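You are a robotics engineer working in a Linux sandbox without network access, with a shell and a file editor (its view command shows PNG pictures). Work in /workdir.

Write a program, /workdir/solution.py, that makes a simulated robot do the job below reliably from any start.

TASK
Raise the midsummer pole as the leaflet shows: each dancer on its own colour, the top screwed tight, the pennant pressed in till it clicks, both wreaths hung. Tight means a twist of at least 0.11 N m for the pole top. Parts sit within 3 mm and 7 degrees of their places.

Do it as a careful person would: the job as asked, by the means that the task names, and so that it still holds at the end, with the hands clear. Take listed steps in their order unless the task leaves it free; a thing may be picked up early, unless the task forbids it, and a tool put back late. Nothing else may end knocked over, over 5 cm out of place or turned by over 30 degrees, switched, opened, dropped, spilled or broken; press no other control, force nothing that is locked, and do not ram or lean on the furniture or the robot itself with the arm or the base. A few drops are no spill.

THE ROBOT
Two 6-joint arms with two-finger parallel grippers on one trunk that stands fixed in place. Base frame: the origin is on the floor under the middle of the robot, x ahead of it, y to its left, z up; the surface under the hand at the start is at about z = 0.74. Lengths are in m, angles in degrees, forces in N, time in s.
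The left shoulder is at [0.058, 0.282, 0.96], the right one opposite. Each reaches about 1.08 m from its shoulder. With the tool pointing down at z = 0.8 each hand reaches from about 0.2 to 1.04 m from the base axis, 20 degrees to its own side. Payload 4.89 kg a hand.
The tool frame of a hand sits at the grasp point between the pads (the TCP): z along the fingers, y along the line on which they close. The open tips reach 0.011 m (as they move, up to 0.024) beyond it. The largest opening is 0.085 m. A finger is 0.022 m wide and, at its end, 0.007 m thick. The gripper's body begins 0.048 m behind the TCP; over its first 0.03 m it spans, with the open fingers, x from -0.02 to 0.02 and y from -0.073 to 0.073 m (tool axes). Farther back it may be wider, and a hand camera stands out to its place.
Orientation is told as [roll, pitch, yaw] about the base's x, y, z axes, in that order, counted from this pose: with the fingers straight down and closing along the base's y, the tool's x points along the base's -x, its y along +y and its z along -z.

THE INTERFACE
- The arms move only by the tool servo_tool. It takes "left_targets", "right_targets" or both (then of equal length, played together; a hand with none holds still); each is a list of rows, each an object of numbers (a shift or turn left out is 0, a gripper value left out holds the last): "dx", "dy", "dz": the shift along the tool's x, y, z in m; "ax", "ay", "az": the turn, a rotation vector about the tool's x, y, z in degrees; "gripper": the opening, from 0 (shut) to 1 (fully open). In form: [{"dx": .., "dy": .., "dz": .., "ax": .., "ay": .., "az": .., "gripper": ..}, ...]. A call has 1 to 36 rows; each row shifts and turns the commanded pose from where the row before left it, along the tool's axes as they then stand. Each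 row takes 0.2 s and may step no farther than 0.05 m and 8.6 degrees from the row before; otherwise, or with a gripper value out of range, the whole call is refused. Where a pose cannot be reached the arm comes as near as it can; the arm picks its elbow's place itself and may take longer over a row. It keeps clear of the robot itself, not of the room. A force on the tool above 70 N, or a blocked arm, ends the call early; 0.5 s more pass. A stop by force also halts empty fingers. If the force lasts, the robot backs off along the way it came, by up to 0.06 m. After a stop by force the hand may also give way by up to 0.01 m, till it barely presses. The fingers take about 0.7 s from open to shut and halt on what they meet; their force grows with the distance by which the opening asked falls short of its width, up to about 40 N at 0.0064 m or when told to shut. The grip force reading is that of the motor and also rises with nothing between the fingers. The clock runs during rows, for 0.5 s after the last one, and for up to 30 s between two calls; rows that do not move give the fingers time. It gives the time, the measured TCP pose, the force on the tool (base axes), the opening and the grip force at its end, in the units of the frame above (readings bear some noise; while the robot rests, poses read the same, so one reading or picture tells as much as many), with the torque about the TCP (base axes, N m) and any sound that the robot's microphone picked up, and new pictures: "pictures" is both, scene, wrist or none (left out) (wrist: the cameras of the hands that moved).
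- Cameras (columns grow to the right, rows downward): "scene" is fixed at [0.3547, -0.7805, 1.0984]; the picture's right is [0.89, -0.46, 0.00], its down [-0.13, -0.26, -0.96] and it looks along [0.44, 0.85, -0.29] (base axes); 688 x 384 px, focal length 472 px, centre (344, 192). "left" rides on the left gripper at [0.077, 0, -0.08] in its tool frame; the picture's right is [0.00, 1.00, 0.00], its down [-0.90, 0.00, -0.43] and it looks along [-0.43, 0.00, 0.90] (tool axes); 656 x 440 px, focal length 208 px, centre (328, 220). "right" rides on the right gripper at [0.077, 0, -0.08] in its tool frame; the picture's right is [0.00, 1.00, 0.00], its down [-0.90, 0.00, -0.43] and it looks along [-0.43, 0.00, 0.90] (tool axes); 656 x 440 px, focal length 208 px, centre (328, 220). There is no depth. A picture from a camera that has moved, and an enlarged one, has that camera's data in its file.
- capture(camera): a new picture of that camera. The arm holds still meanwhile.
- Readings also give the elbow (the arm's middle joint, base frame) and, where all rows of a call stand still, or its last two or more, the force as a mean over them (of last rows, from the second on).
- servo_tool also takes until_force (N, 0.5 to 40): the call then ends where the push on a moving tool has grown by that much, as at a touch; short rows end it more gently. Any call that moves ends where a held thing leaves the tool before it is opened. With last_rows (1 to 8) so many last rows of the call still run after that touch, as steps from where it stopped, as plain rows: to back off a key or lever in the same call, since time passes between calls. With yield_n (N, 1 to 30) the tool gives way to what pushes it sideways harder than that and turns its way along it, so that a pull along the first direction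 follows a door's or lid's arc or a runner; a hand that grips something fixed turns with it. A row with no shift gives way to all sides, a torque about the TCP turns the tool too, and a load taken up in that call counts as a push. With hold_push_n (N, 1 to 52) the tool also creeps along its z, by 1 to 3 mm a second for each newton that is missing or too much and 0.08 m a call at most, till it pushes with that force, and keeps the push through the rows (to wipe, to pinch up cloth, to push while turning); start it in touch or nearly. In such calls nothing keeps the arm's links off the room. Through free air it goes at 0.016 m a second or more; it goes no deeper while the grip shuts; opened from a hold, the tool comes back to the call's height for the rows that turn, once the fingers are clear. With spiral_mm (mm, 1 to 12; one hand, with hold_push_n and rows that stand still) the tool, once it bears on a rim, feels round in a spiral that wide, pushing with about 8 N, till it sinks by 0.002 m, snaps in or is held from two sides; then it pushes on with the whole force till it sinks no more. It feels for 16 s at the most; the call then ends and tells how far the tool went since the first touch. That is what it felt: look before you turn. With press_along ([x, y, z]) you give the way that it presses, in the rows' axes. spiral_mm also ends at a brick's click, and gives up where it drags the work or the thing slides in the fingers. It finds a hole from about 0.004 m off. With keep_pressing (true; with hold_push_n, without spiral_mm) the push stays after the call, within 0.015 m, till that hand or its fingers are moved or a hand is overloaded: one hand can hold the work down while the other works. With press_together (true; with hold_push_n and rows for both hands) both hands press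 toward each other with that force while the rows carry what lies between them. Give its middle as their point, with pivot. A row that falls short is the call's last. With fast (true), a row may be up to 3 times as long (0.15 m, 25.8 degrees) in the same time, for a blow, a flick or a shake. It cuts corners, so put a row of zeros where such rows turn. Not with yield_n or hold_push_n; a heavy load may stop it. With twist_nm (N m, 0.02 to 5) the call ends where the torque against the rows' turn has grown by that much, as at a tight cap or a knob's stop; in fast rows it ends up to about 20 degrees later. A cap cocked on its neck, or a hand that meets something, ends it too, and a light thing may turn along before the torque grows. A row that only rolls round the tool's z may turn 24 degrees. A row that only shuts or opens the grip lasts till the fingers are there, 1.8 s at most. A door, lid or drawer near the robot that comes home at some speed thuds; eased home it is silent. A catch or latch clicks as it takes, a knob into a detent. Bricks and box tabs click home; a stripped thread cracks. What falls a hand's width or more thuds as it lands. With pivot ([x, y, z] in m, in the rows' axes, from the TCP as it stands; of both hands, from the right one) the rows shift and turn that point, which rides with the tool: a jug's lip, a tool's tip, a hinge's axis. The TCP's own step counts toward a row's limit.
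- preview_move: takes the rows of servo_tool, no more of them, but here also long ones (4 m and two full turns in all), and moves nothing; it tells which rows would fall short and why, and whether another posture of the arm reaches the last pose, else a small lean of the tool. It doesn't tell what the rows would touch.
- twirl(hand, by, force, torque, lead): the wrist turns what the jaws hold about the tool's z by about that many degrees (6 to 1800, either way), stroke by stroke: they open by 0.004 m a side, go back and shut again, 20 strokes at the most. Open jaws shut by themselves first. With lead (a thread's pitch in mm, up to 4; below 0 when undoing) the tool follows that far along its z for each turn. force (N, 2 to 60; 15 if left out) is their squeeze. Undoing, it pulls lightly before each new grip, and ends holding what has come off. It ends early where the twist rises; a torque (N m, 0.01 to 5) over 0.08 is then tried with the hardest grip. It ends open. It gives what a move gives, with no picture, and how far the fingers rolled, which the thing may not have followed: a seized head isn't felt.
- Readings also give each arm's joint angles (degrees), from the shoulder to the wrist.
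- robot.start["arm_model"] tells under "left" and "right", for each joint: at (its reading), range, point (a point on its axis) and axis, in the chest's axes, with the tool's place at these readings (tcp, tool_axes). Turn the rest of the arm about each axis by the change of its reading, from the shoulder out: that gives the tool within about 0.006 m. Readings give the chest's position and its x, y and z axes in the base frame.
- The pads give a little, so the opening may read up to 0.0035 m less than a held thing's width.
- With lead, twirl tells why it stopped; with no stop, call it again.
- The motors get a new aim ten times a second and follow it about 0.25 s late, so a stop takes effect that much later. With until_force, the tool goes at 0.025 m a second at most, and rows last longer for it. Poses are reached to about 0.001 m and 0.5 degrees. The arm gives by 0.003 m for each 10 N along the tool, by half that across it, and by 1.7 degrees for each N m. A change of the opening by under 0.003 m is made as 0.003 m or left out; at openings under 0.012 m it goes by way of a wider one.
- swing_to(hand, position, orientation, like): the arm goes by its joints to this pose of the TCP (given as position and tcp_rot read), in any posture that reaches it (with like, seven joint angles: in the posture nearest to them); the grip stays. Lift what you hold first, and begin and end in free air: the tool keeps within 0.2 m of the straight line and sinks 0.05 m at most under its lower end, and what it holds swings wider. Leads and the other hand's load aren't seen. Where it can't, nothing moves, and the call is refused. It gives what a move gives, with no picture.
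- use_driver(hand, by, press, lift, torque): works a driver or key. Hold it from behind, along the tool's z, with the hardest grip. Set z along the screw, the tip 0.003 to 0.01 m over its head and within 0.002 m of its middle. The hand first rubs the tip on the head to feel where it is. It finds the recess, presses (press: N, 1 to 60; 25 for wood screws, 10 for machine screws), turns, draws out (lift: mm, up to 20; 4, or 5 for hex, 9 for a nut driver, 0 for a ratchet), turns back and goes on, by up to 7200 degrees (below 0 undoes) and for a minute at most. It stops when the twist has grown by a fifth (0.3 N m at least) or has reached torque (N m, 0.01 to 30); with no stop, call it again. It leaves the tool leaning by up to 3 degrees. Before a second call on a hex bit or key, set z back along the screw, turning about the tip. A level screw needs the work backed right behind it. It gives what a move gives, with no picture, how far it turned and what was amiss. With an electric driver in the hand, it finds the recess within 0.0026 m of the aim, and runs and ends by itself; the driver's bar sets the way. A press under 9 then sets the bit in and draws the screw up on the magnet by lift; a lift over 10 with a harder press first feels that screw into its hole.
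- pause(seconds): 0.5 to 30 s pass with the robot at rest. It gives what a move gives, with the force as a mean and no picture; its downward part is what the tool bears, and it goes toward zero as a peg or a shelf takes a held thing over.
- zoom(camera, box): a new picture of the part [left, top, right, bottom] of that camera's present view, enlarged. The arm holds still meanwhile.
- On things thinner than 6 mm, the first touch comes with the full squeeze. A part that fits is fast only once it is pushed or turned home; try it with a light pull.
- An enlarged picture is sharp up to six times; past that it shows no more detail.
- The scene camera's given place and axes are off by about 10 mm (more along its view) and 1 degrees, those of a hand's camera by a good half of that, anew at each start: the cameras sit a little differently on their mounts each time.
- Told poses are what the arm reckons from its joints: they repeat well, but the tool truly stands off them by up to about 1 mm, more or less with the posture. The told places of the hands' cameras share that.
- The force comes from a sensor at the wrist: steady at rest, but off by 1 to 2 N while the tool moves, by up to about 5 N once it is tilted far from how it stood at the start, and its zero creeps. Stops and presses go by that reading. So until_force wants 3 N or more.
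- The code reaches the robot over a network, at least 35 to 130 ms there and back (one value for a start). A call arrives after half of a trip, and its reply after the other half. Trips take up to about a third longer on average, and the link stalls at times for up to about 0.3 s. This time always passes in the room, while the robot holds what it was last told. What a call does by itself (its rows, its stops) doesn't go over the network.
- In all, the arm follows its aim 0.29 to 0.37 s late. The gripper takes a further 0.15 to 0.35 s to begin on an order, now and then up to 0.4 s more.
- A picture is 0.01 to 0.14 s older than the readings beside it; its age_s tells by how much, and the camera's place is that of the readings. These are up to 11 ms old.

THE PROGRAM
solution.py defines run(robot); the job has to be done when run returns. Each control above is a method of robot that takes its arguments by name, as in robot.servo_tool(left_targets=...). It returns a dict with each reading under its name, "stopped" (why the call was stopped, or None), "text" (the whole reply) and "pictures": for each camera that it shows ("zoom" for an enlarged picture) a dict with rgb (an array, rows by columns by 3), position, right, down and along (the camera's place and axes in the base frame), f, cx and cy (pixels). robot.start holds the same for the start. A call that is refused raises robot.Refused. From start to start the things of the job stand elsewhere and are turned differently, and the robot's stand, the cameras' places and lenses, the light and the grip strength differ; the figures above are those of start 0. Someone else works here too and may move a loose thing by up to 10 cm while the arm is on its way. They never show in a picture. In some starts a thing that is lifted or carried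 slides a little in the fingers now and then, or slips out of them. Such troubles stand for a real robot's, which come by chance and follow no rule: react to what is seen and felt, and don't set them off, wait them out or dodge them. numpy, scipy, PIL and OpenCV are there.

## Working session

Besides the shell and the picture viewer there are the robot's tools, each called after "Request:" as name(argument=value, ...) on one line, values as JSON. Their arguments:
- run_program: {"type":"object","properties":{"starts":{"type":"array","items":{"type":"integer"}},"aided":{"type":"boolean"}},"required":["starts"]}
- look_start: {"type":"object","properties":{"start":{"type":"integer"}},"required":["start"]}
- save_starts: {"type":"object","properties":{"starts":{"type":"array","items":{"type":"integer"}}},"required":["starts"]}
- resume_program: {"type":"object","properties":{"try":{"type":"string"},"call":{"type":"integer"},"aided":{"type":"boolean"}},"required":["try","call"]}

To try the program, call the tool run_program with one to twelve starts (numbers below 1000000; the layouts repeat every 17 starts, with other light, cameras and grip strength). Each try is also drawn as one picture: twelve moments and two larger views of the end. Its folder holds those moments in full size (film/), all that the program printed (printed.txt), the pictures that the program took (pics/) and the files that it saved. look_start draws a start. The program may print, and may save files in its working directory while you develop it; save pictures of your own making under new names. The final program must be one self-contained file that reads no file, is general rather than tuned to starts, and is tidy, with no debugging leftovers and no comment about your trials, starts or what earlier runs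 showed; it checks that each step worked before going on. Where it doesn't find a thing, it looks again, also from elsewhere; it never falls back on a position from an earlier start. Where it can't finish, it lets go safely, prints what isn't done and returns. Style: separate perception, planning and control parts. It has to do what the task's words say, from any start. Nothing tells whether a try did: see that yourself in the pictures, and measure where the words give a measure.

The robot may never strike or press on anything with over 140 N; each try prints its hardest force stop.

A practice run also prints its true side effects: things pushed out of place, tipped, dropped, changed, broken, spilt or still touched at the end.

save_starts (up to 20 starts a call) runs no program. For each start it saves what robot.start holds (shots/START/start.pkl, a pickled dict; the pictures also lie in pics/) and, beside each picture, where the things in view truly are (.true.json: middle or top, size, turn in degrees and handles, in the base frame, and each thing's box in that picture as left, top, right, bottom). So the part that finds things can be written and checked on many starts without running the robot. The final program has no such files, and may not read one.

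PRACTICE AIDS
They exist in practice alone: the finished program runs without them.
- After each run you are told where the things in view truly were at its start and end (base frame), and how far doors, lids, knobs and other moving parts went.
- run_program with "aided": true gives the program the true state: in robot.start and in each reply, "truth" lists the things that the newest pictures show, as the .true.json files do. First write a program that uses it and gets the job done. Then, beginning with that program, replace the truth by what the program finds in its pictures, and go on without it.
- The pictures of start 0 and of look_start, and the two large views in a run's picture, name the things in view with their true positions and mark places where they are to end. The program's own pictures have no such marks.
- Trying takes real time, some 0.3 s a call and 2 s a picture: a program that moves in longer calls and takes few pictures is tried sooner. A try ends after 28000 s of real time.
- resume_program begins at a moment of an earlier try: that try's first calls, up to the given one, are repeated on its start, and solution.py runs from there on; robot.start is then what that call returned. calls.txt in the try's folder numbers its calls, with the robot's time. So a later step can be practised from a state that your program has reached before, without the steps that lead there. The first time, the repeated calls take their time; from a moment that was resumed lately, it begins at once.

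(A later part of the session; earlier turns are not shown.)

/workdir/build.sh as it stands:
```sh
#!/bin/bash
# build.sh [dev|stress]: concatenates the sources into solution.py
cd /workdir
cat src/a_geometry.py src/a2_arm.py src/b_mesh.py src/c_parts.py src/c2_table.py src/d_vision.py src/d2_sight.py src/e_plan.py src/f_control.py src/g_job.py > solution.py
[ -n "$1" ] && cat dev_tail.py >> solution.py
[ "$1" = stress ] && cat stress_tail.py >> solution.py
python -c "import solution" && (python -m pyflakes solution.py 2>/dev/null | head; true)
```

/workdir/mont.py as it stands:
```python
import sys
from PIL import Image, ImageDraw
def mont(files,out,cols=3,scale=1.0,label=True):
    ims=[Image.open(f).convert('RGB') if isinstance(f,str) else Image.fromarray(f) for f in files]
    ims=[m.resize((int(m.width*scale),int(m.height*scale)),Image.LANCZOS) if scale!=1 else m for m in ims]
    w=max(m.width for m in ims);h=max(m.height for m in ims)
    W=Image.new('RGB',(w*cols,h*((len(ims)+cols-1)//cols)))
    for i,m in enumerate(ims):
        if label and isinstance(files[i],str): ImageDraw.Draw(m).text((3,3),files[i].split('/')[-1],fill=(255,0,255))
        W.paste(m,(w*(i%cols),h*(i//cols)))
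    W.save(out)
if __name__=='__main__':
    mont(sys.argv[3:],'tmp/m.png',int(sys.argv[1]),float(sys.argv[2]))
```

```bash
cd /workdir; cat src/d2_sight.py src/c2_table.py
```

```text
# =============================================================================
# PERCEPTION: the hand cameras' mounts, and where the things are
# =============================================================================
SEARCH_ORDER = [*FIXTURES, "foot", *list(DANCERS)[:-1], "crossbar", *WREATHS, "pole", "pennant", "top", "white dancer"]
COARSE, FINE = (0.012, 0.006, 0.003, 0.0015, 0.0008, 0.0005), (0.003, 0.0015, 0.0008, 0.0005)

# How far a pose may be off: three shifts and three turns.
ON_LEVEL = (0.005, 0.005, 0.0001, 0.2, 0.2, 6)      # lying on the table (base axes)
KEYED = (0.002, 0.002, 0.0001, 0.7, 0.7, 0.02)      # standing in a square hole (base axes)
IN_SEAT = (0.002, 0.002, 0.0001, 0.7, 0.7, 2)       # fitted (base axes)
SHAKEN = (0.005, 0.005, 0.0015, 0.7, 0.7, 6)        # fitted, on a foot that may have been pushed (base axes)
ANYHOW = (0.006, 0.006, 0.006, 8, 8, 8)
FIRM = (0.0015, 0.001, 0.0003, 1, 0.3, 3)           # held as it was taken (tool axes)
SLID = (0.006, 0.001, 0.006, 1, 12, 1)              # moved between the pads (tool axes)


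def merit_of(found):
    return np.nan_to_num(found.score) + found.support if found else 0.0


def screened(views, scene, *left_out):
    """The views, told which of the known things may stand in the way."""
    for view in views:
        view.screens = view.in_hand + scene.others(*left_out)
    return views


def fit_part(views, name, frame, spread, reaches=COARSE[1:], axes=np.eye(3), pivot=None):
    """Fits a part's pose; a round one keeps its spin, whichever way its pattern faces."""
    part = PARTS[name]
    spin = 40.0 * (len(part.looks) > 1 or name == "pole" and abs(frame[2, 2]) < 0.5)
    if name == "pole" and abs(frame[:3, 2] @ axes[:, 2]) < 0.85:
        spin = max(spin, 6.0)
    found = max((fit(views, part.model, frame @ look, spread, reaches, axes, pivot, spin) for look in part.looks),
                key=merit_of)
    found.frame = part.nearest(frame, found.frame)
    return found


def fit_nearby(views, name, frame, spread):
    """Fits a part's pose, starting from places round the given one as well if that proves poor."""
    found = fit_part(views, name, frame, spread, pivot=frame[:3, 3])
    if found.proof < 0.5 and spread[0] > 0.004:
        starts = [shifted(frame, 0.007 * level(angle)) for angle in range(0, 360, 60)]
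        best = max((fit_part(views, name, start, spread, COARSE, pivot=start[:3, 3]) for start in starts),
                   key=lambda other: merit_of(other) + other.proof)
        return best if best.proof > 0.5 and merit_of(best) > merit_of(found) + 0.1 else found
    return found


def fit_leaning(views, name, flat, table):
    """A better Fit than that of a part lying flat, if the views show it propped up on something; else that one."""
    def lowest(frame):
        return apply(frame, model.points)[:, 2].min()

    def raised(frame, height):
        return shifted(frame, sight * (height - lowest(frame)) / sight[2])

    model = PARTS[name].model
    middle, ground = apply(flat.frame, model.centre), lowest(flat.frame)
    sight = min((view.eye - middle for view in views), key=norm)
    tilts = [turn(level(angle), tilt) for tilt in (14, 30) for angle in range(0, 360, 60)]
    guesses = [raised(turned(flat.frame, tilt, middle), ground) for tilt in tilts] + [raised(flat.frame, ground + 0.012)]
    rough = sorted((fit(views, model, guess, ANYHOW, COARSE[1:3]) for guess in guesses), key=merit_of)
    best = max((fit_part(views, name, found.frame, ANYHOW) for found in rough[-3:]), key=merit_of)
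    if best.support < max(0.55, flat.support + 0.18) or merit_of(best) < merit_of(flat) or lowest(best.frame) < table - 0.006:
        return flat
    best.frame = PARTS[name].nearest(flat.frame, best.frame)
    if lowest(best.frame) < table + 0.003:
        best.frame = raised(best.frame, table)
    return best


def region(low, high):
    return lambda points: ((points[:, :2] > low) & (points[:, :2] < high)).all(axis=1)


def around(place, distance):
    return region(place[:2] - distance, place[:2] + distance)


def find(views, scene, name, allowed, fallen=False, height=0.0):
    """Seeks a thing that lies about, within the allowed region and so high over the table. Gives its Fit, or None."""
    part, large = PARTS[name], name in FIXTURES
    rests = [shifted(rest, (scene.table + height) * Z) for rest in part.laid + part.fallen * fallen]
    entries = search(views, part.model, rests, part.key, allowed, 0.007 if large else 0.003)
    if large and name != "rack":
        return Fit(entries[0][1], 1.0, entries[0][0]) if entries and entries[0][0] > 0.35 else None
    fits = [fit_part(views, name, frame, ON_LEVEL, COARSE[1:4]) for score, frame in entries[:5] if score > 0.25]
    if fallen and name in ORDER and max(map(merit_of, fits), default=0) < 1.25:
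        fits = [fit_leaning(views, name, found, scene.table) for found in sorted(fits, key=merit_of)[-2:]]
    best = max(fits, key=merit_of, default=None)
    if merit_of(best) < 0.7:
        return None
    if name == "pole" and best.frame[2, 2] > 0.9 and "rack" in scene.frames:
        place = np.r_[apply(best.frame, part.model.centre)[:2], rests[0][2, 3]]
        best = fit_part(views, name, pose(place, scene.frames["rack"][:3, :3]), KEYED, COARSE[1:4])
    best.frame = part.squared(best.frame)
    return best


def find_anywhere(views, scene, name, fallen):
    """Seeks a thing all over the table; and, if it may have fallen, on the foot too."""
    views, far = screened(views, scene), (1.3, 0.85) if name in FIXTURES else (1.1, 0.7)
    found = find(views, scene, name, region((0.6, -0.55), far), fallen)
    if fallen and name in ORDER and "foot" in scene.frames and merit_of(found) < 1.4:
        on_foot = find(views, scene, name, around(scene.frames["foot"][:3, 3], 0.08), fallen, FOOT_TOP)
        return on_foot if merit_of(on_foot) > max(merit_of(found), 1.0) else found
    return found


def find_seated(views, scene, name):
    """The part's Fit if the views show it in its place (a pennant any way round, and at any depth), else None."""
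    views, seats = screened(views, scene, name), scene.seats(name)[0][:1]
    if name == "pennant":
        seats = [shifted(seats[0] @ spin, rise * Z) for spin in spins(36) for rise in (0, PARTS[name].stiff)]
    score, seat = max(((np.nan_to_num(resemblance(views, PARTS[name].model, seat)), seat) for seat in seats),
                      key=lambda entry: entry[0])
    if score < 0.25:
        return None
    found = fit_part(views, name, seat, KEYED if name == "pole" else IN_SEAT)
    return found if found.score > 0.6 and found.support > 0.4 and gap(found.frame, seat)[0] < 0.005 else None


def looks_gone(views, scene, name):
    """Whether the views show plainly that a thing is not where it is believed to be."""
    part = PARTS[name]
    views = screened(views, scene, name)
    if not resemblance(views, part.model, scene.frames[name]) < 0.4:
        return False
    found = fit_part(views, name, scene.frames[name], ON_LEVEL, COARSE[1:4])
    return merit_of(found) < 0.55 or gap(found.frame, scene.frames[name])[0] > 0.006


def calibrate(side, sightings, foot, height_spread):
    """A camera's mount, the errors of its arm's joints, and the foot's pose; None if the sightings do not agree.

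    Each sighting is a told pose of the tool, and the foot's pose as the camera saw it from there."""
    def solved(x):
        frame = pose(foot[:3, 3] + x[10:13] * MM, turn(Z, x[13]) @ foot[:3, :3])
        return CAMERA @ pose(x[:3] * MM, turn(x[3:6])), np.r_[0, x[6:10], 0], frame

    def misses(x):
        mount, errors, frame = solved(x)
        offsets = [inverse(frame) @ corrected(side, tool, errors) @ mount @ seen for tool, seen in sightings]
        return np.array([np.r_[apply(offset, FOOT_TOP * Z) - FOOT_TOP * Z, turn_vector(offset[:3, :3])]
                         for offset in offsets])

    def weighed(x):
        spreads = np.repeat([8, 0.8, 0.3], [3, 3, 4])
        return np.r_[(misses(x) / np.repeat([0.0004, 0.15], 3)).ravel(), x[:10] / spreads, x[12] * MM / height_spread]

    sightings = list(sightings)
    while len(sightings) > 4:
        x = least_squares(weighed, np.zeros(14), loss="soft_l1").x
        distances = np.linalg.norm(misses(x)[:, :3], axis=1)
        if distances.max() < 0.0015:
            return solved(x)
        del sightings[np.argmax(distances)]
    return None


def pose_in_hand(view, name, frame, touch):
    """Fits a held part, which may have slid or swung about the point where the pads touch it."""
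    def worth(found):
        return found.proof + 0.5 * found.support - 6 * norm(apply(found.frame, touch) - pivot)

    axes, pivot = view.tool[:3, :3], apply(frame, touch)
    thin = name == "pennant" and abs(frame[:3, 1] @ axes[:, 1]) > 0.7
    view.gloom, view.screens = 2.0, [(SLIT, view.tool)] if thin else view.in_hand[:1]
    spread = FIRM[:5] + (0.1 if name == "pole" else FIRM[5],)
    firm = max((fit_part([view], name, frame @ pose(rot=turn(Z, twist)), spread, FINE, axes, pivot)
                for twist in ((0, 5, -5, 10, -10) if thin else (0,))), key=worth)
    if firm.support > 0.8 and firm.proof > (0.87 if thin else 0.72):
        return firm
    slides = [(0, 0), *itertools.product((0, -0.007, 0.007), (-0.004, 0.004, 0.011, 0.018)), (0.014, 0), (-0.014, 0)]
    swings = (0, 5, -5, 12, -12) if name in ("pole", "pennant") else (0, 14, -14)
    guesses = [shifted(turned(frame, turn(axes[:, 1], swing), pivot), axes @ (x, 0, z))
               for (x, z), swing in itertools.product(slides, swings)]
    rough = [fit([view], PARTS[name].model, guess, SLID, (0.005, 0.003, 0.0015), axes, pivot) for guess in guesses]
    slid = max((fit_part([view], name, found.frame, SLID, FINE, axes, pivot) for found in sorted(rough, key=worth)[-6:]),
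               key=worth)
    return slid if slid.support > 0.6 and worth(slid) - worth(firm) > 0.1 else firm


def facing_of(view, frame):
    """The heading in which a standing dancer looks; None if neither of its eyes is in sight."""
    toward, angles = heading(view.eye - frame[:3, 3]), np.arange(-78, 79)
    band = [frame[:3, 3] + 0.0088 * level(toward + angle) + 0.043 * Z for angle in angles]
    bright = shade_of(view.colours(view.project(band)[0], 1))[:, 2]
    dip = np.maximum(np.minimum(bright[:-24], bright[24:]) - bright[12:-12] - 0.3, 0)
    marks, count = ndimage.label(dip)
    eyes = [np.average(angles[12:-12], weights=dip * (marks == mark)) for mark in range(1, count + 1)
            if dip[marks == mark].sum() > 0.6]
    if len(eyes) == 2 and abs(eyes[1] - eyes[0] - EYES_APART) < 8:
        return toward + np.mean(eyes)
    return toward + eyes[0] + np.sign(eyes[0]) * EYES_APART / 2 if len(eyes) == 1 and abs(eyes[0]) > 15 else None


class Eye:
    """A hand's camera."""

    def __init__(self, robot, hand):
        self.robot, self.hand = robot, hand
        self.mount, self.calibrated = CAMERA, False
        picture = robot.capture(camera=hand.side)["pictures"][hand.side]
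        self.table_colour, self.lens = None, View(picture, CAMERA, (1, 1, 1))

    def view(self, box=None):
        """A new picture: the whole, or the box (left, top, right, bottom) of it enlarged."""
        if box is None:
            picture = self.robot.capture(camera=self.hand.side)["pictures"][self.hand.side]
        else:
            picture = self.robot.zoom(camera=self.hand.side, box=[float(side) for side in box])["pictures"]["zoom"]
        if self.table_colour is None:
            self.table_colour = np.median(np.asarray(picture["rgb"])[100:380, 130:530, :3].reshape(-1, 3), axis=0)
        view = View(picture, self.hand.tool @ self.mount, self.table_colour)
        view.side, view.tool = self.hand.side, self.hand.tool
        view.in_hand = [(fingers_model(self.hand.opening), view.tool)]
        if self.hand.holds:
            view.in_hand.append((PARTS[self.hand.holds].model, view.tool @ self.hand.held))
        return view

    def view_of(self, name, frame, margin=0.012):
        """A new picture, enlarged round a thing."""
        self.lens.camera = self.hand.tool @ self.mount
        pixels, depths = self.lens.project(apply(frame, PARTS[name].model.points))
        pad, size = margin * self.lens.f / max(depths.mean(), 0.05), self.lens.size
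        low, high = np.clip([pixels.min(axis=0) - pad, pixels.max(axis=0) + pad], 0, size)
        half = size / 2 * max(((high - low) / size).max(), 1 / 6)
        middle = np.clip((low + high) / 2, half, size - half)
        view = self.view(None if half[0] > 0.47 * size[0] else np.r_[middle - half, middle + half])
        view.gloom = 0.0 if name == "foot" else 0.6
        return view


# =============================================================================
# THE PARTS: how each lies about, how it may be held, and where it belongs
# =============================================================================
Grip = namedtuple("Grip", "tool width cost point")      # tool pose and point of touch, both in the part's frame
TIP_GAP = 0.0015                                        # between a finger's corner and what lies under it
CAMERA = pose((0.0765, 0, -0.08), axes_from((-0.4292, 0, 0.9032), (-0.9032, 0, -0.4292)))   # as built, tool frame


def grips_at(point, closing, approach, width, depth, cost, aside=0.0):
    """The two grips, camera to either side, whose tips reach depth beyond the point."""
    place = point + approach * (depth - tip_reach(width)) + aside * np.cross(closing, approach)
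    return [Grip(pose(place, axes_from(approach, way * closing)), width, cost, point) for way in (1, -1)]


def flat_grips(point, closing, down, width, floor, tilts, cost=0.0):
    """Grips, tilted about the closing line, on a part whose point lies only floor above the ground."""
    grips = []
    for tilt in tilts:
        aside, slant = np.clip(0.0003 * tilt, -0.007, 0.007), np.radians(abs(tilt))
        depth = (floor - TIP_GAP - (0.011 - abs(aside)) * np.sin(slant)) / np.cos(slant)
        grips += grips_at(point, closing, turn(closing, tilt) @ down, width, depth, cost + abs(tilt) / 10, aside)
    return grips


def round_grips(width, ways, count=12, first=0.0):
    """Grips from all round on a turned part; ways lists (tilt from its axis, height, depth, cost).

    Those cost more in which the camera would see the part end-on."""
    grips = []
    for (tilt, height, depth, cost), index in itertools.product(ways, range(count)):
        closing = level(first + 360 * index / count)
        both = grips_at(height * Z, closing, turn(closing, tilt) @ -Z, width, depth, cost)
        grips += [grip._replace(cost=cost + 2.5 * (abs(unit(grip.tool[:3, :3] @ CAMERA[:3, 3])[2]) > 0.9))
                  for grip in (both if tilt else both[:1])]
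    return grips


def end_grips(length):
    """Grips by both ends on a turned part that lies on its side."""
    return flat_grips(length / 2 * Z, Z, turn(Y, -3) @ X, length, 0.0105, (0, 15, -15, 30, -30, 45, -45), 2)


def resting(model, rot=np.eye(3), lift=0.0):
    """The model, so turned, with its middle over the origin and its lowest point at lift."""
    middle = rot @ model.centre
    return pose((-middle[0], -middle[1], lift - (model.points @ rot[2]).min()), rot)


def levelled(frame):
    """The pose spun about its own z, so that its y is level."""
    return pose(frame[:3, 3], axes_from(frame[:3, 2], Y if abs(frame[2, 2]) > 0.9 else np.cross(Z, frame[:3, 2])))


def spins(count):
    return [pose(rot=turn(Z, 360 * index / count)) for index in range(count)]


class Part:
    """What is known of a thing beforehand."""

    def __init__(self, model, key):
        self.model = model
        self.key = key                  # the paint by which it is sought
        self.laid = [resting(model)]    # how it is laid out for the job
        self.fallen = []                # how else it may come to lie
        self.grips = []                 # by which it can be fitted
        self.spare_grips = []           # by which it can only be moved about
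        self.lying_grips = None         # both kinds, for when it lies on its side: they refer to its levelled pose
        self.twins = spins(1)           # the turns that leave it the same
        self.looks = spins(1)           # those of them that change its pattern
        self.touch, self.girth = model.centre, 0.006    # the point over which it is pressed to be dragged, how far over
        self.parent, self.seat = None, None
        self.entry = 0.0                # the length of the straight move into its seat
        self.stiff = 0.0                # how much of that, at the end, takes force
        self.play = 0.0014              # about how far off it may be and still go in

    @property
    def round(self):
        return len(self.twins) > 4

    def lying(self, slope, angles=(0,), lift=0.0):
        return [resting(self.model, turn(Y, slope) @ turn(Z, angle), lift) for angle in angles]

    def squared(self, frame):
        """The pose to which the grips refer: that of a round part is levelled."""
        return levelled(frame) if self.round else frame

    def settled(self, frame):
        """The axes with which the part comes to rest when it is let down on the table from that pose."""
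        turns = spins(72) if self.round or self.lying_grips else self.twins
        up = max(((rest @ spin)[2, :3] for rest in self.laid + self.fallen for spin in turns), key=frame[2, :3].dot)
        return frame[:3, :3] @ turn_onto(up, frame[2, :3])

    def grips_for(self, frame):
        """The grips for fitting, and the spare ones, for the part at that pose."""
        if self.lying_grips is None or frame[2, 2] > 0.7:
            return self.grips, self.spare_grips
        spin = inverse(frame) @ levelled(frame)
        return [[grip._replace(tool=spin @ grip.tool) for grip in grips] for grips in self.lying_grips]

    def nearest(self, frame, goal, any_spin=False):
        """Of the poses that are the same as goal for this part, the one that is turned least from frame."""
        if self.round or any_spin:
            return pose(goal[:3, 3], turn_onto(frame[:3, 2], goal[:3, 2]) @ frame[:3, :3])
        return min((goal @ twin for twin in self.twins), key=lambda same: gap(frame, same)[1])


def foot_part():
    part = Part(foot_model(), "purple")
    pegs = [PEG_RING * level(angle) + (FOOT_TOP + 0.006) * Z for angle in PEG_ANGLES]
    for a, b in zip(pegs, pegs[1:] + pegs[:1]):
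        part.grips += flat_grips((a + b) / 2, unit(b - a), -Z, 0.0701, 0.006, (0, 10, -10, 20, -20))
    return part


def dancer_part(colour, angle):
    part = Part(dancer_model(colour), "skin" if colour == "white" else colour)
    part.fallen, part.twins, part.touch, part.girth = part.lying(92), spins(12), 0.015 * Z, 0.0114
    part.grips = round_grips(0.0228, ((0, 0.017, 0.0094, 0), (15, 0.017, 0.008, 0.7), (30, 0.017, 0.007, 1.5),
                                      (45, 0.013, 0.003, 3)))
    part.spare_grips = end_grips(0.052) + round_grips(0.0228, ((70, 0.016, 0.005, 2), (90, 0.016, 0.009, 1)))
    part.spare_grips += round_grips(0.0228, ((38, 0.02, 0.008, 3), (46, 0.022, 0.008, 3.5), (55, 0.022, 0.008, 4)), 24)
    part.spare_grips += round_grips(0.0178, [(tilt, 0.043, 0.004, 4.5) for tilt in (36, 42, 48, 55, 62)], 24)
    part.parent, part.seat, part.entry = "foot", pose(PEG_RING * level(angle) + FOOT_TOP * Z), PEG_TOP - FOOT_TOP
    return part


def pole_part():
    part = Part(pole_model(), "brass")
    part.laid, part.twins, part.girth = [resting(part.model, lift=0.0065)], spins(2), 0.011
    part.fallen = part.lying(90.4, (0, 45, 90, 135), -0.001)
    part.grips = round_grips(0.0204, ((0, 0.143, 0.0174, 0), (20, 0.143, 0.012, 1.5), (45, 0.135, 0.0015, 4),
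                                      (70, 0.135, 0.005, 4)), 16, 11.25)
    part.lying_grips = [[grip for height, cost in places
                         for grip in flat_grips(height * Z, Y, X, 0.0204, 0.0095, tilts, cost)]
                        for places, tilts in ((((0.135, 0), (0.11, 1)), (0, 15, 30, 40, 48)),
                                              (((0.09, 0), (0.06, 1.5), (0.12, 1.5), (0.15, 3)), (0, 20, -20)))]
    part.parent, part.seat, part.entry = "foot", pose((FOOT_TOP - TENON) * Z), TENON
    return part


def crossbar_part():
    part = Part(crossbar_model(), "brass")
    part.twins, tilts = spins(2), (0, 15, -15, 30, -30)
    part.grips = flat_grips(0.006 * Z, Y, -Z, 0.0199, 0.0055, tilts)
    for along in (0.03, -0.03, 0.05, -0.05):
        part.spare_grips += flat_grips(0.006 * Z + along * X, Y, -Z, 0.0199, 0.0055, tilts, 40 * abs(along))
    part.parent, part.seat, part.entry = "pole", pose(SHOULDER * Z), STUD_TOP - SHOULDER
    return part


def top_part():
    part = Part(top_model(), "brass")
    part.laid, part.fallen = part.lying(94, (0, 60, 120)), [resting(part.model)]
    part.twins, part.looks, part.touch, part.girth = spins(12), spins(6)[:3], 0.016 * Z, 0.013
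    part.grips = round_grips(0.0259, ((0, 0.012, 0.0074, 0), (20, 0.012, 0.006, 1), (48, 0.012, 0.0035, 2),
                                      (66, 0.013, 0.006, 2), (86, 0.014, 0.009, 2)))
    part.spare_grips = end_grips(TOP_HEIGHT) + round_grips(0.0259, ((106, 0.013, 0.006, 2), (126, 0.012, 0.004, 3)))
    height = SHOULDER + BAR_THICK + THREAD_START
    part.parent, part.seat, part.entry = "pole", pose(height * Z), STUD_TOP - height
    return part


def pennant_part():
    part = Part(pennant_model(), "blue")
    part.laid, part.fallen = [resting(part.model, turn(Y, 2.1), 0.0059)], part.lying(89, (90, 270))
    part.grips = flat_grips(0.04 * Z, Y, -Z, 0.006, 0.0185, (0, 15, -15))
    for down in (Y, -Y):
        part.grips += flat_grips(0.0175 * Z, X, down, 0.006, 0.0034, (0,), 3)
    part.parent, part.seat, part.entry = "top", pose((TOP_HEIGHT - SOCKET) * Z), SOCKET
    part.stiff, part.play, part.touch, part.girth = 0.006, 0.0011, 0.038 * Z + 0.005 * X, 0.003
    return part


def wreath_part():
    part = Part(wreath_model(), "yellow")
    part.laid, part.twins = [resting(part.model, turn(X, 86), -0.0015)], spins(2)
    for bore in (X, -X):
        down, middle = turn(bore, -4) @ np.cross(Z, bore), np.zeros(3)
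        part.grips += flat_grips(middle, bore, down, 0.056, 0.006, (0, -10, -20))
        for angle in (0, 22.5, -22.5, 45, -45):
            part.spare_grips += flat_grips(middle, turn(down, angle) @ bore, down, 0.056, 0.006,
                                           (0, 10, -10, 20, -20, 30, -30, 40, -40), abs(angle) / 45)
        for angle in range(45, 316, 45):
            out = turn(down, angle) @ np.cross(bore, down)
            part.spare_grips += flat_grips(0.0212 * out, out, down, 0.0135, 0.006, (0,), 3)
    part.parent, part.seat = "crossbar", pose((HOOK, 0, BAR_THICK / 2 - EYE))
    part.entry, part.play, part.touch, part.girth = PIN_END - HOOK + 0.004, 0.002, np.zeros(3), 0.0
    return part


FIXTURES = {"leaflet": Part(leaflet_model(), "green"), "rack": Part(rack_model(), "brown"),
            "stand": Part(stand_model(), "brown"), "feeder": Part(feeder_model(), "slate")}
DANCERS = {colour + " dancer": dancer_part(colour, angle) for colour, angle in zip(COLOURS, PEG_ANGLES)}
WREATHS = dict.fromkeys(("left wreath", "right wreath"), wreath_part())
PARTS = {**FIXTURES, "foot": foot_part(), **DANCERS, "pole": pole_part(), "crossbar": crossbar_part(),
         "top": top_part(), "pennant": pennant_part(), **WREATHS}
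ORDER = [name for name, part in PARTS.items() if part.parent]
POLE_HOLDS = round_grips(0.0204, ((70, 0.115, 0.0124, 0), (58, 0.112, 0.0124, 1)), 16, 11.25)
SCREW_GRIP = PARTS["top"].grips[0]
TURN_GRIP = round_grips(0.0228, ((0, 0.018, 0.002, 0),))[0]     # on a fitted dancer, high above its neighbours
```

```bash
cd /workdir; ./build.sh stress; cp -r src src_020
```

```text
(no output)
```

Request:
run_program(starts=[1,3,5,7], aided=true)

```text
start 1: the program ran to its end; ended at 1464 s after 541 calls; force stops 0; side effects: maypole pole on the floor; picture: runs/020_start1/film.png
truly, at the start (base frame, m): maypole foot middle [0.885, 0.141, 0.756], turned -146.0 degrees; peg dancer middle [0.714, 0.183, 0.766], turned 116.0 degrees; peg dancer middle [0.714, 0.329, 0.766], turned 60.0 degrees; peg dancer middle [0.888, 0.303, 0.766], turned -59.0 degrees; peg dancer middle [0.655, 0.361, 0.766], turned 90.0 degrees; peg dancer middle [0.787, 0.396, 0.766], turned -56.0 degrees; garlanded pole middle [0.81, -0.19, 0.842], turned -90.0 degrees; crossbar middle [0.715, 0.009, 0.746], turned -119.0 degrees; flower wreath middle [0.678, 0.613, 0.747], turned -170.0 degrees; flower wreath middle [0.862, 0.589, 0.747], turned -54.0 degrees; pole top middle [0.912, -0.022, 0.752], turned 149.0 degrees; pennant middle [0.835, -0.106, 0.777], turned 10.0 degrees; address label middle [0.785, 0.72, 0.815], turned -90.0 degrees
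truly, at the end (base frame, m): maypole foot middle [0.719, 0.02, 0.756], turned -90.0 degrees; peg dancer middle [0.772, 0.02, 0.788], turned -67.0 degrees; peg dancer middle [0.735, 0.07, 0.788], turned -123.0 degrees; peg dancer middle [0.676, 0.05, 0.788], turned -92.0 degrees; peg dancer middle [0.677, -0.012, 0.788], turned 90.0 degrees; peg dancer middle [0.736, -0.03, 0.788], turned -115.0 degrees; garlanded pole middle [0.078, -0.408, 0.011], turned -74.0 degrees; crossbar middle [0.679, -0.3, 0.746], turned -149.0 degrees; flower wreath middle [0.678, 0.613, 0.747], turned -170.0 degrees; flower wreath middle [0.862, 0.589, 0.747], turned -54.0 degrees; pole top middle [0.688, -0.243, 0.751], turned 144.0 degrees; pennant middle [0.835, -0.106, 0.777], turned 10.0 degrees
truly, parts that move: green mailer right inner wall turns from 90 (shut) to 0 (open) degrees: 0 at the start, 0 to 0 on the way, 0 at the end
drops ['red', 'blue', 'yellow', 'pole', 'pennant']
Mishap: the blue dancer slipped out of the fingers
Mishap: the yellow dancer slipped out of the fingers
Mishap: the red dancer slipped out of the fingers
Mishap: the pole slipped out of the fingers
Mishap: not found: pole
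Mishap: not found: pole
Mishap: not found: pole
Mishap: not found: pole
Mishap: not found: pole
Mishap: not found: pole
Not done: fitting the pole, fitting the crossbar, fitting the top, fitting the pennant, fitting the left wreath, fitting the right wreath, tightening the top, pressing the pennant home
at ['85', '128', '157', '322', '359', '390', '427', '467', '502', '541']
sim 1464 cpu 838 calls 542

start 3: the program ran to its end; ended at 1052 s after 425 calls; force stops 0; side effects: none; picture: runs/020_start3/film.png
truly, at the start (base frame, m): maypole foot middle [0.869, -0.044, 0.756], turned 123.0 degrees; peg dancer middle [0.984, 0.206, 0.766], turned 156.0 degrees; peg dancer middle [0.663, -0.055, 0.766], turned -124.0 degrees; peg dancer middle [0.898, 0.237, 0.766], turned 164.0 degrees; peg dancer middle [0.873, 0.106, 0.766], turned -130.0 degrees; peg dancer middle [0.986, 0.143, 0.766], turned 175.0 degrees; garlanded pole middle [0.81, -0.29, 0.842], turned -90.0 degrees; crossbar middle [0.732, -0.065, 0.746], turned 96.0 degrees; flower wreath middle [0.81, 0.203, 0.747], turned 4.0 degrees; flower wreath middle [0.665, 0.23, 0.747], turned -101.0 degrees; pole top middle [0.923, -0.278, 0.752], turned -20.0 degrees; pennant middle [0.835, -0.206, 0.777], turned 10.0 degrees; address label middle [0.785, 0.62, 0.815], turned -90.0 degrees; label feeder middle [0.811, 0.62, 0.777], turned -90.0 degrees
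truly, at the end (base frame, m): maypole foot middle [0.776, -0.052, 0.756], turned 87.0 degrees; peg dancer middle [0.723, -0.05, 0.788], turned -100.0 degrees; peg dancer middle [0.652, -0.08, 0.751], turned -73.0 degrees; peg dancer middle [0.713, 0.119, 0.766], turned 74.0 degrees; peg dancer middle [0.82, -0.023, 0.788], turned -134.0 degrees; peg dancer middle [0.71, -0.241, 0.751], turned 162.0 degrees; garlanded pole middle [0.81, -0.29, 0.842], turned -90.0 degrees; crossbar middle [0.681, 0.39, 0.746], turned 66.0 degrees; flower wreath middle [0.807, 0.203, 0.747], turned 3.0 degrees; flower wreath middle [0.665, 0.23, 0.747], turned -101.0 degrees; pole top middle [0.923, -0.278, 0.752], turned -20.0 degrees; pennant middle [0.835, -0.206, 0.777], turned 10.0 degrees; address label middle [0.785, 0.62, 0.815], turned -90.0 degrees
truly, parts that move: green mailer right inner wall turns from 90 (shut) to 0 (open) degrees: 0 at the start, 0 to 0 on the way, 0 at the end; green mailer right wall top turns from 90 (shut) to 0 (open) degrees: 0 at the start, 0 to 0 on the way, 0 at the end
drops ['purple', 'red', 'blue', 'yellow', 'pennant']
Mishap: the blue dancer slipped out of the fingers
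Mishap: the red dancer slipped out of the fingers
Mishap: the yellow dancer slipped out of the fingers
Mishap: the purple dancer slipped out of the fingers
Mishap: the fingers met something on their way
Mishap: the fingers met something on their way
Mishap: the fingers met something on their way
Mishap: the fingers met something on their way
Mishap: the fingers met something on their way
Mishap: the yellow dancer is not where it was
Not done: fitting the purple dancer, fitting the blue dancer, fitting the yellow dancer, fitting the pole, fitting the crossbar, fitting the top, fitting the pennant, fitting the left wreath, fitting the right wreath, turning the purple dancer outward, turning the blue dancer outward, turning the yellow dancer outward, tightening the top, pressing the pennant home
at ['113', '139', '166', '207', '234', '262', '288', '315', '340', '423']
sim 1052 cpu 240 calls 426

start 5: the program ran to its end; ended at 1516 s after 672 calls; force stops 0; side effects: none; picture: runs/020_start5/film.png
truly, at the start (base frame, m): maypole foot middle [0.721, 0.093, 0.756], turned -88.0 degrees; peg dancer middle [0.945, 0.422, 0.766], turned -80.0 degrees; peg dancer middle [0.939, 0.34, 0.766], turned -169.0 degrees; peg dancer middle [1.009, 0.253, 0.766], turned 142.0 degrees; peg dancer middle [0.927, 0.235, 0.766], turned -64.0 degrees; peg dancer middle [0.874, 0.174, 0.766], turned 24.0 degrees; garlanded pole middle [0.81, -0.29, 0.842], turned -90.0 degrees; crossbar middle [0.81, -0.389, 0.746], turned -14.0 degrees; flower wreath middle [0.762, 0.502, 0.747], turned -100.0 degrees; flower wreath middle [0.832, -0.036, 0.747], turned 178.0 degrees; pole top middle [0.688, -0.201, 0.752], turned 10.0 degrees; pennant middle [0.835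, -0.206, 0.777], turned 10.0 degrees; address label middle [0.785, 0.62, 0.815], turned -90.0 degrees
truly, at the end (base frame, m): maypole foot middle [0.72, 0.022, 0.756], turned -88.0 degrees; peg dancer middle [0.773, 0.023, 0.788], turned -104.0 degrees; peg dancer middle [0.734, 0.072, 0.788], turned -166.0 degrees; peg dancer middle [0.676, 0.051, 0.788], turned 144.0 degrees; peg dancer middle [0.678, -0.011, 0.788], turned -55.0 degrees; peg dancer middle [0.738, -0.029, 0.788], turned 44.0 degrees; garlanded pole middle [0.72, 0.022, 0.84], turned 89.0 degrees; crossbar middle [0.72, 0.022, 0.918], turned 88.0 degrees; flower wreath middle [0.71, 0.24, 0.747], turned -10.0 degrees; flower wreath middle [0.83, 0.179, 0.747], turned 178.0 degrees; pole top middle [0.72, 0.022, 0.951], turned 95.0 degrees; pennant middle [0.725, -0.214, 0.742], turned -98.0 degrees; address label middle [0.785, 0.62, 0.815], turned -90.0 degrees
truly, parts that move: green mailer right inner wall turns from 90 (shut) to 0 (open) degrees: 0 at the start, 0 to 0 on the way, 0 at the end; green mailer right wall top turns from 90 (shut) to 0 (open) degrees: 0 at the start, 0 to 0 on the way, 0 at the end
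drops ['purple', 'red', 'white', 'pole', 'pennant']
Mishap: the purple dancer slipped out of the fingers
Mishap: the white dancer slipped out of the fingers
Mishap: the red dancer slipped out of the fingers
Mishap: the pole slipped out of the fingers
Mishap: the pennant slipped out of the fingers
Mishap: the fingers missed the pennant
Mishap: the fingers missed the pennant
Mishap: the fingers missed the pennant
Mishap: the fingers missed the pennant
Mishap: the fingers missed the pennant
Not done: fitting the pennant, fitting the left wreath, fitting the right wreath, pressing the pennant home
at ['92', '118', '181', '313', '549', '569', '591', '617', '642', '668']
sim 1516 cpu 255 calls 673

start 7: the program ran to its end; ended at 763 s after 334 calls; force stops 0; side effects: none; picture: runs/020_start7/film.png
truly, at the start (base frame, m): maypole foot middle [0.882, 0.055, 0.756], turned -38.0 degrees; peg dancer middle [0.949, 0.22, 0.766], turned 19.0 degrees; peg dancer middle [0.679, 0.259, 0.766], turned -8.0 degrees; peg dancer middle [0.675, 0.073, 0.766], turned -92.0 degrees; peg dancer middle [0.799, 0.288, 0.766], turned -21.0 degrees; peg dancer middle [0.835, -0.102, 0.766], turned 5.0 degrees; garlanded pole middle [0.81, -0.29, 0.842], turned -90.0 degrees; crossbar middle [0.684, -0.186, 0.746], turned -46.0 degrees; flower wreath middle [0.938, 0.375, 0.747], turned 25.0 degrees; flower wreath middle [0.878, 0.213, 0.747], turned 96.0 degrees; pole top middle [0.968, -0.262, 0.752], turned 88.0 degrees; pennant middle [0.835, -0.206, 0.777], turned 10.0 degrees
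truly, at the end (base frame, m): maypole foot middle [0.74, -0.029, 0.756], turned -90.0 degrees; peg dancer middle [0.793, -0.03, 0.788], turned -71.0 degrees; peg dancer middle [0.757, 0.021, 0.788], turned -9.0 degrees; peg dancer middle [0.655, 0.001, 0.762], turned -96.0 degrees; peg dancer middle [0.697, -0.06, 0.788], turned -16.0 degrees; peg dancer middle [0.756, -0.079, 0.788], turned 30.0 degrees; garlanded pole middle [0.81, -0.29, 0.842], turned -90.0 degrees; crossbar middle [0.684, -0.186, 0.746], turned -46.0 degrees; flower wreath middle [0.938, 0.375, 0.747], turned 25.0 degrees; flower wreath middle [0.878, 0.213, 0.747], turned 96.0 degrees; pole top middle [0.968, -0.262, 0.752], turned 88.0 degrees; pennant middle [0.835, -0.206, 0.777], turned 10.0 degrees; address label middle [0.785, 0.62, 0.815], turned -90.0 degrees
drops ['yellow', 'white', 'pole', 'crossbar', 'left']
Mishap: the yellow dancer slipped out of the fingers
Mishap: the yellow dancer slipped out of the fingers
Mishap: the left arm was held up
Mishap: the white dancer slipped out of the fingers
Mishap: no hand can bring the yellow dancer to its place
Mishap: no hand can bring the yellow dancer to its place
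Mishap: no hand can bring the yellow dancer to its place
Mishap: no hand can bring the yellow dancer to its place
Mishap: no hand can bring the yellow dancer to its place
Mishap: no hand can bring the yellow dancer to its place
Not done: fitting the yellow dancer, fitting the pole, fitting the crossbar, fitting the top, fitting the pennant, fitting the left wreath, fitting the right wreath, turning the yellow dancer outward, tightening the top, pressing the pennant home
at ['70', '152', '153', '201']
sim 763 cpu 189 calls 335
```

```bash
cd /workdir; grep -n "DROP\|MISHAP" runs/020_start1/trace.txt; awk '$1>=296 && $1<=340' runs/020_start1/trace.txt | cut -c1-200 | head -70
```

```text
92:  83  247.3       DROP blue dancer [725.1 200.7 865.5]
94:  85  252.4         MISHAP the blue dancer slipped out of the fingers
130: 126  345.1       DROP yellow dancer [807.2 205.1 864.3]
132: 128  350.4         MISHAP the yellow dancer slipped out of the fingers
155: 155  406.5       DROP red dancer [743.4 102.1 865.2]
156: 157  411.4         MISHAP the red dancer slipped out of the fingers
292: 320  728.2       DROP pole [719.9 -112.7 983.0]
294: 322  734.7         MISHAP the pole slipped out of the fingers
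318: 359  824.0   MISHAP not found: pole
340: 390  938.7   MISHAP not found: pole
362: 427 1060.5   MISHAP not found: pole
384: 467 1186.0   MISHAP not found: pole
406: 502 1305.5   MISHAP not found: pole
428: 541 1429.7   MISHAP not found: pole
 297  678.6     travel right [881.3 -0.8 804.3]  ->  lean 46 roll -131
 298  680.0     look_again right top
 299  680.0       ~ level top sup 0.92/0.95 sc 0.95 at [934.9 -35.4 754.3] d [-1.5 -0.8 0.0] [0.0 0.0 0.0]
 301  686.0     feel [32.4 -19.8 -36.6] 5 -> 0 at[912.4 -21.9 767.1] F[-0.7 3.9 2.4] M[-0.19 0.15 -0.32] w42.5
 302  687.5     shut ->  at[912.4 -21.9 767.5] F[-0.4 4.5 2.9] M[-0.22 0.21 -0.41] w25.9
 302  687.5   lift right top 
 303  689.9     feel [0.0 0.0 30.0] 12 -> 0 at[912.5 -22.0 797.6] F[-0.3 4.4 1.1] M[-0.32 0.08 -0.38] w25.9
 303  689.9   set_down right  [710.0 -180.0 740.0]
 305  698.8     travel right [696.8 -187.6 790.6]  ->  lean 48 roll -20
 306  698.8     ~ hand top sup 0.81/0.78 sc 0.66 at [710.3 -179.2 765.7] d [-0.5 0.4 -0.2] [-0.7 -0.1 0.8]
 308  703.1     feel [-0.0 -0.0 -14.0] 3 0.002 -> 1 at[697.5 -187.1 765.2] F[-1.4 3.6 1.6] M[-0.32 -0.05 -0.41] w25.9
 311  707.3     ~ level top sup 0.84/0.79 sc 0.94 at [710.6 -179.6 740.0] d [0.6 0.4 0.1] [-0.0 0.0 0.0]
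 311  707.3 fit_in pole carry(0.1 right w20 c0.0 tilt0 sp16 goal[720 20 745])
 311  707.3   grasp right pole carry(0.1 right w20 c0.0 tilt0 sp16 goal[720 20 745])
 313  714.8     travel right [810.6 -189.6 976.3]  ->  lean 0 roll -4
 314  716.5     look_again right pole
 315  716.5       ~ keyed pole sup 0.97/0.96 sc 0.96 at [810.6 -189.7 746.5] d [0.1 -0.3 -0.0] [-0.0 -0.1 -0.0]
 318  724.2     feel [0.1 0.0 -80.0] 5 -> 0 at[810.2 -190.0 896.5] F[1.4 -0.1 1.2] M[0.02 0.19 0.01] w36.7
 319  725.6     shut ->  at[810.2 -189.9 896.5] F[1.2 -0.1 1.1] M[0.04 0.19 0.02] w20.3
 319  725.6   lift right pole 
 320  728.2     feel [0.0 0.0 33.5] 12 -> 0 at[810.4 -189.8 929.9] F[1.0 0.3 -0.3] M[-0.04 0.13 -0.01] w20.3
 320  728.2   insert right  [719.8 18.9 894.4]
 320  728.2       DROP pole [719.9 -112.7 983.0]
 321  733.1       !! ['heard: thud, thud, thud']
 322  734.7         MISHAP the pole slipped out of the fingers
 322  734.7 empty_hands
 322  734.7 take_stock
 322  734.7   survey 
 324  739.7     travel right [700.0 -330.0 1100.0]  ->  lean 16 roll -4
 327  743.6     travel right [700.0 -70.0 1100.0]  ->  lean 16 roll 19
 332  753.0     travel left [700.0 190.0 1100.0]  ->  lean 16 roll -9
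 335  757.1     travel left [700.0 470.0 1100.0]  ->  lean 16 roll 18
 337  757.1   forget_moved 
 337  757.1     ~ find foot sup 0.75 sc 0.91 at [719.5 20.3 756.0] yaw -90 zz 1.00
 337  757.1     ~ level top sup 0.00/0.00 sc 0.00 at [710.6 -179.6 740.0] d [0.0 0.0 0.0] [0.0 0.0 0.0]
 337  757.1   seek   
 337  757.1     ~ find pole None
 337  757.1     ~ find pole None
 337  757.1     ~ find top sup 0.89 sc 0.92 at [687.5 -242.9 752.4] yaw 64 zz -0.07
 337  757.1   survey 
 340  795.2     travel right [800.0 -450.0 1100.0]  ->  lean 16 roll -67
```

View /workdir/runs/020_start1/film.png

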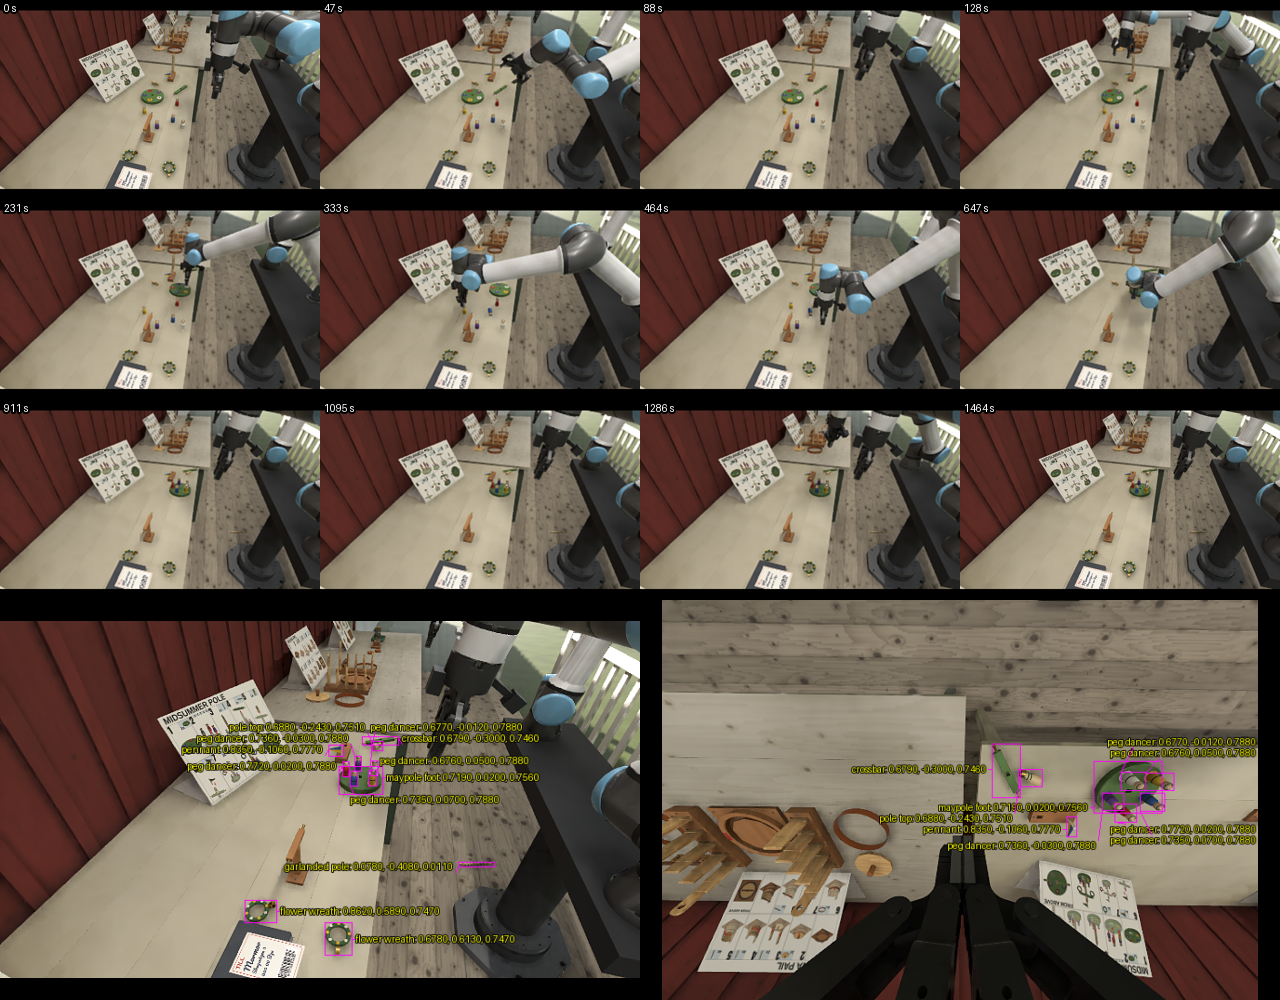

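```bash
cd /workdir; grep -n "DROP\|MISHAP" runs/020_start3/trace.txt; awk '$1>=205 && $1<=290' runs/020_start3/trace.txt | grep -v "travel\|survey" | cut -c1-200 | head -70
```

```text
113: 111  301.7       DROP blue dancer [749.2 -97.9 861.3]
114: 113  307.0         MISHAP the blue dancer slipped out of the fingers
136: 137  357.2       DROP red dancer [781.0 16.1 862.1]
138: 139  363.1         MISHAP the red dancer slipped out of the fingers
160: 164  418.9       DROP yellow dancer [870.7 149.8 883.0]
162: 166  424.5         MISHAP the yellow dancer slipped out of the fingers
212: 205  526.0       DROP purple dancer [773.6 15.8 862.1]
214: 207  532.0         MISHAP the purple dancer slipped out of the fingers
233: 234  604.6     MISHAP the fingers met something on their way
250: 262  669.6     MISHAP the fingers met something on their way
267: 288  730.9     MISHAP the fingers met something on their way
284: 315  791.6     MISHAP the fingers met something on their way
301: 340  850.5     MISHAP the fingers met something on their way
383: 423 1041.5       MISHAP the yellow dancer is not where it was
 205  526.0     feel [0.0 0.0 30.0] 12 -> 0 at[982.3 146.3 799.5] F[-0.2 0.2 -0.9] M[-0.08 -0.04 -0.04] w22.4
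 205  526.0   insert left  [751.2 2.5 791.6]
 205  526.0       DROP purple dancer [773.6 15.8 862.1]
 206  530.4       !! ['heard: thud']
 207  532.0         MISHAP the purple dancer slipped out of the fingers
 207  532.0 empty_hands
 207  532.0 take_stock
 227  564.0   forget_moved 
 227  564.0     ~ find foot sup 0.75 sc 0.88 at [771.3 -50.3 753.1] yaw 90 zz 1.00
 227  564.0   seek   
 227  564.0     ~ lean purple dancer sup 0.55/0.57 sc 0.97 at [800.8 22.1 770.5] d [-5.4 0.7 21.6] [0.5 -1.2 8.8]
 227  564.0     ~ find purple dancer sup 0.55 sc 0.97 at [782.5 3.5 769.0] yaw 45 zz -0.06
 227  564.0 set_aside purple dancer carry(5.4 right w18 c4.5 tilt48 sp16 goal[710 -240 737])
 227  564.0   grasp right purple dancer carry(5.4 right w18 c4.5 tilt48 sp16 goal[710 -240 737])
 231  599.9     look_again right purple dancer
 232  599.9       ~ level purple dancer sup 0.92/0.91 sc 0.97 at [800.4 21.1 770.5] d [-0.4 -1.0 0.0] [-0.0 0.0 0.2]
 234  604.6     feel [43.2 6.6 -24.4] 5 -> 1 at[731.4 -15.8 791.5] F[-1.9 -1.4 0.4] M[0.14 -0.37 0.16] w33.6
 234  604.6     MISHAP the fingers met something on their way
 234  604.6 empty_hands
 237  609.2 take_stock
 254  636.8   forget_moved 
 254  636.8     ~ find foot sup 0.61 sc 0.96 at [771.0 -50.3 753.1] yaw 90 zz 1.00
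 254  636.8   seek   
 254  636.8 set_aside purple dancer carry(5.4 right w18 c4.5 tilt55 sp16 goal[710 -240 737])
 254  636.8   grasp right purple dancer carry(5.4 right w18 c4.5 tilt55 sp16 goal[710 -240 737])
 259  664.8     look_again right purple dancer
 260  664.8       ~ level purple dancer sup 0.89/0.88 sc 0.97 at [800.7 21.2 770.6] d [0.3 0.1 0.0] [0.0 0.0 -0.6]
 262  669.6     feel [41.9 0.9 -27.3] 5 -> 1 at[733.9 -10.1 792.7] F[-1.9 -1.8 0.0] M[0.11 -0.30 0.19] w33.6
 262  669.6     MISHAP the fingers met something on their way
 262  669.6 empty_hands
 264  673.0 take_stock
 281  700.5   forget_moved 
 281  700.5     ~ find foot sup 0.66 sc 0.96 at [771.7 -50.5 753.1] yaw 90 zz 1.00
 281  700.5   seek   
 281  700.5 set_aside purple dancer carry(5.4 right w18 c4.5 tilt42 sp16 goal[710 -240 737])
 281  700.5   grasp right purple dancer carry(5.4 right w18 c4.5 tilt42 sp16 goal[710 -240 737])
 285  725.9     look_again right purple dancer
 286  725.9       ~ level purple dancer sup 0.92/0.91 sc 0.98 at [800.3 21.7 770.6] d [-0.4 0.5 0.0] [0.0 -0.0 0.4]
 288  730.9     feel [39.1 15.9 -26.8] 5 -> 1 at[738.4 -21.8 790.3] F[-2.6 -2.2 0.5] M[0.25 -0.30 0.20] w33.9
 288  730.9     MISHAP the fingers met something on their way
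 288  730.9 empty_hands
```

```bash
cd /workdir; for r in runs/01[5-9]_*; do grep -H "slipped\|not where it was" $r/printed.txt | sed 's/printed.txt//' ; done; cat vf.py
```

```text
runs/016_start0/:Mishap: the pennant slipped out of the fingers
runs/016_start2/:Mishap: the foot is not where it was
runs/016_start6/:Mishap: the foot is not where it was
runs/017_start2/:Mishap: the red dancer slipped out of the fingers
runs/018_start24/:Mishap: the crossbar is not where it was
runs/018_start27/:Mishap: the foot is not where it was
runs/018_start28/:Mishap: the yellow dancer slipped out of the fingers
runs/018_start28/:Mishap: the pennant slipped out of the fingers
runs/018_start31/:Mishap: the crossbar is not where it was
runs/019_start32/:Mishap: the white dancer slipped out of the fingers
runs/019_start32/:Mishap: the white dancer slipped out of the fingers
# offline access to the fits of a run:  vf.py RUN call[:index] ...
import sys,glob,pickle,numpy as np,cv2
from PIL import Image
from mont import mont
np.set_printoptions(precision=2,suppress=True,linewidth=160)
G=globals()
for _n in 'a_geometry a2_arm b_mesh c_parts c2_table d_vision d2_sight e_plan'.split(): exec(compile(open(f'/workdir/src/{_n}.py').read(),_n,'exec'),G)
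from dev import overlay
class Run:
    def __init__(s,name):
        s.dir=glob.glob(f'/workdir/runs/{name}*')[0] if '_' not in name else f'/workdir/runs/{name}'; s.name=name
        vars(s).update(pickle.load(open(s.dir+'/log.pkl','rb'))); s.files={}
        fs=sorted(glob.glob(s.dir+'/pics/*.png'),key=lambda f:int(f.split('/')[-1].split('_')[0])); fs=[f for f in fs if not f.split('/')[-1].startswith('000_')]
        cs=[i for i,e in enumerate(s.log) if e[0] in('zoom','capture')]; s.files=dict(zip(cs[::-1],fs[::-1]))
    def state(s,call):
        return next(e[2] for e in s.log[call::-1] if 'left_opening' in e[2])
    def view(s,call):
        name,k,out=s.log[call]; side=k['camera']; pic=dict(list(out['pictures'].values())[0]); pic['rgb']=np.array(Image.open(s.files[call]).convert('RGB'))
        st=s.state(call); tool=pose(st[side+'_position'],Rotation.from_euler('xyz',st[side+'_tcp_rot'],degrees=True).as_matrix()@DOWN)
        if hasattr(s,'errors'): tool=corrected(side,tool,s.errors[side])
        v=View(pic,tool@s.mounts[side],s.colours[side]); v.tool=tool; v.side=side; v.in_hand=[(fingers_model(st[side+'_opening']),tool)]; v.screens=v.in_hand; v.raw=pic['rgb']
        return v
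    def of(s,f):
        v=s.view(f['call']); v.screens=v.in_hand+[(PARTS[n].model,T) for n,T in f['screens'] if n]; return v
    def at(s,call): return [f for f in s.fits if f['call']==call]
def show(v,name,frame,reach=None,gamma=.6):
    keep=v.rgb; v.rgb=np.clip(keep,0,9)**gamma; v2=v.blurred
    img=overlay(G,v,[(PARTS[name].model,frame)],1,None,None); v.rgb=keep
    if reach:
        _,e,_,me=match(v,PARTS[name].model,frame,reach)
        for u in e[me>0]: cv2.circle(img,(int(u[0]),int(u[1])),1,(0,255,255),-1)
    return img
if __name__=='__main__':
    ims=[]
    for a in sys.argv[1:]:
        if 'start' in a: R=Run(a); continue
        c,_,i=a.partition(':'); fs=R.at(int(c)-1)      # numbers as in trace.txt
        if not fs: ims.append(R.view(int(c)-1).raw); continue
        f=fs[int(i or 0)]; ims.append(show(R.of(f),f['name'],f['out'],.001))
    mont(ims,'/workdir/tmp/m.png',2 if len(ims)<5 else 3,1 if len(ims)<5 else .75)
```

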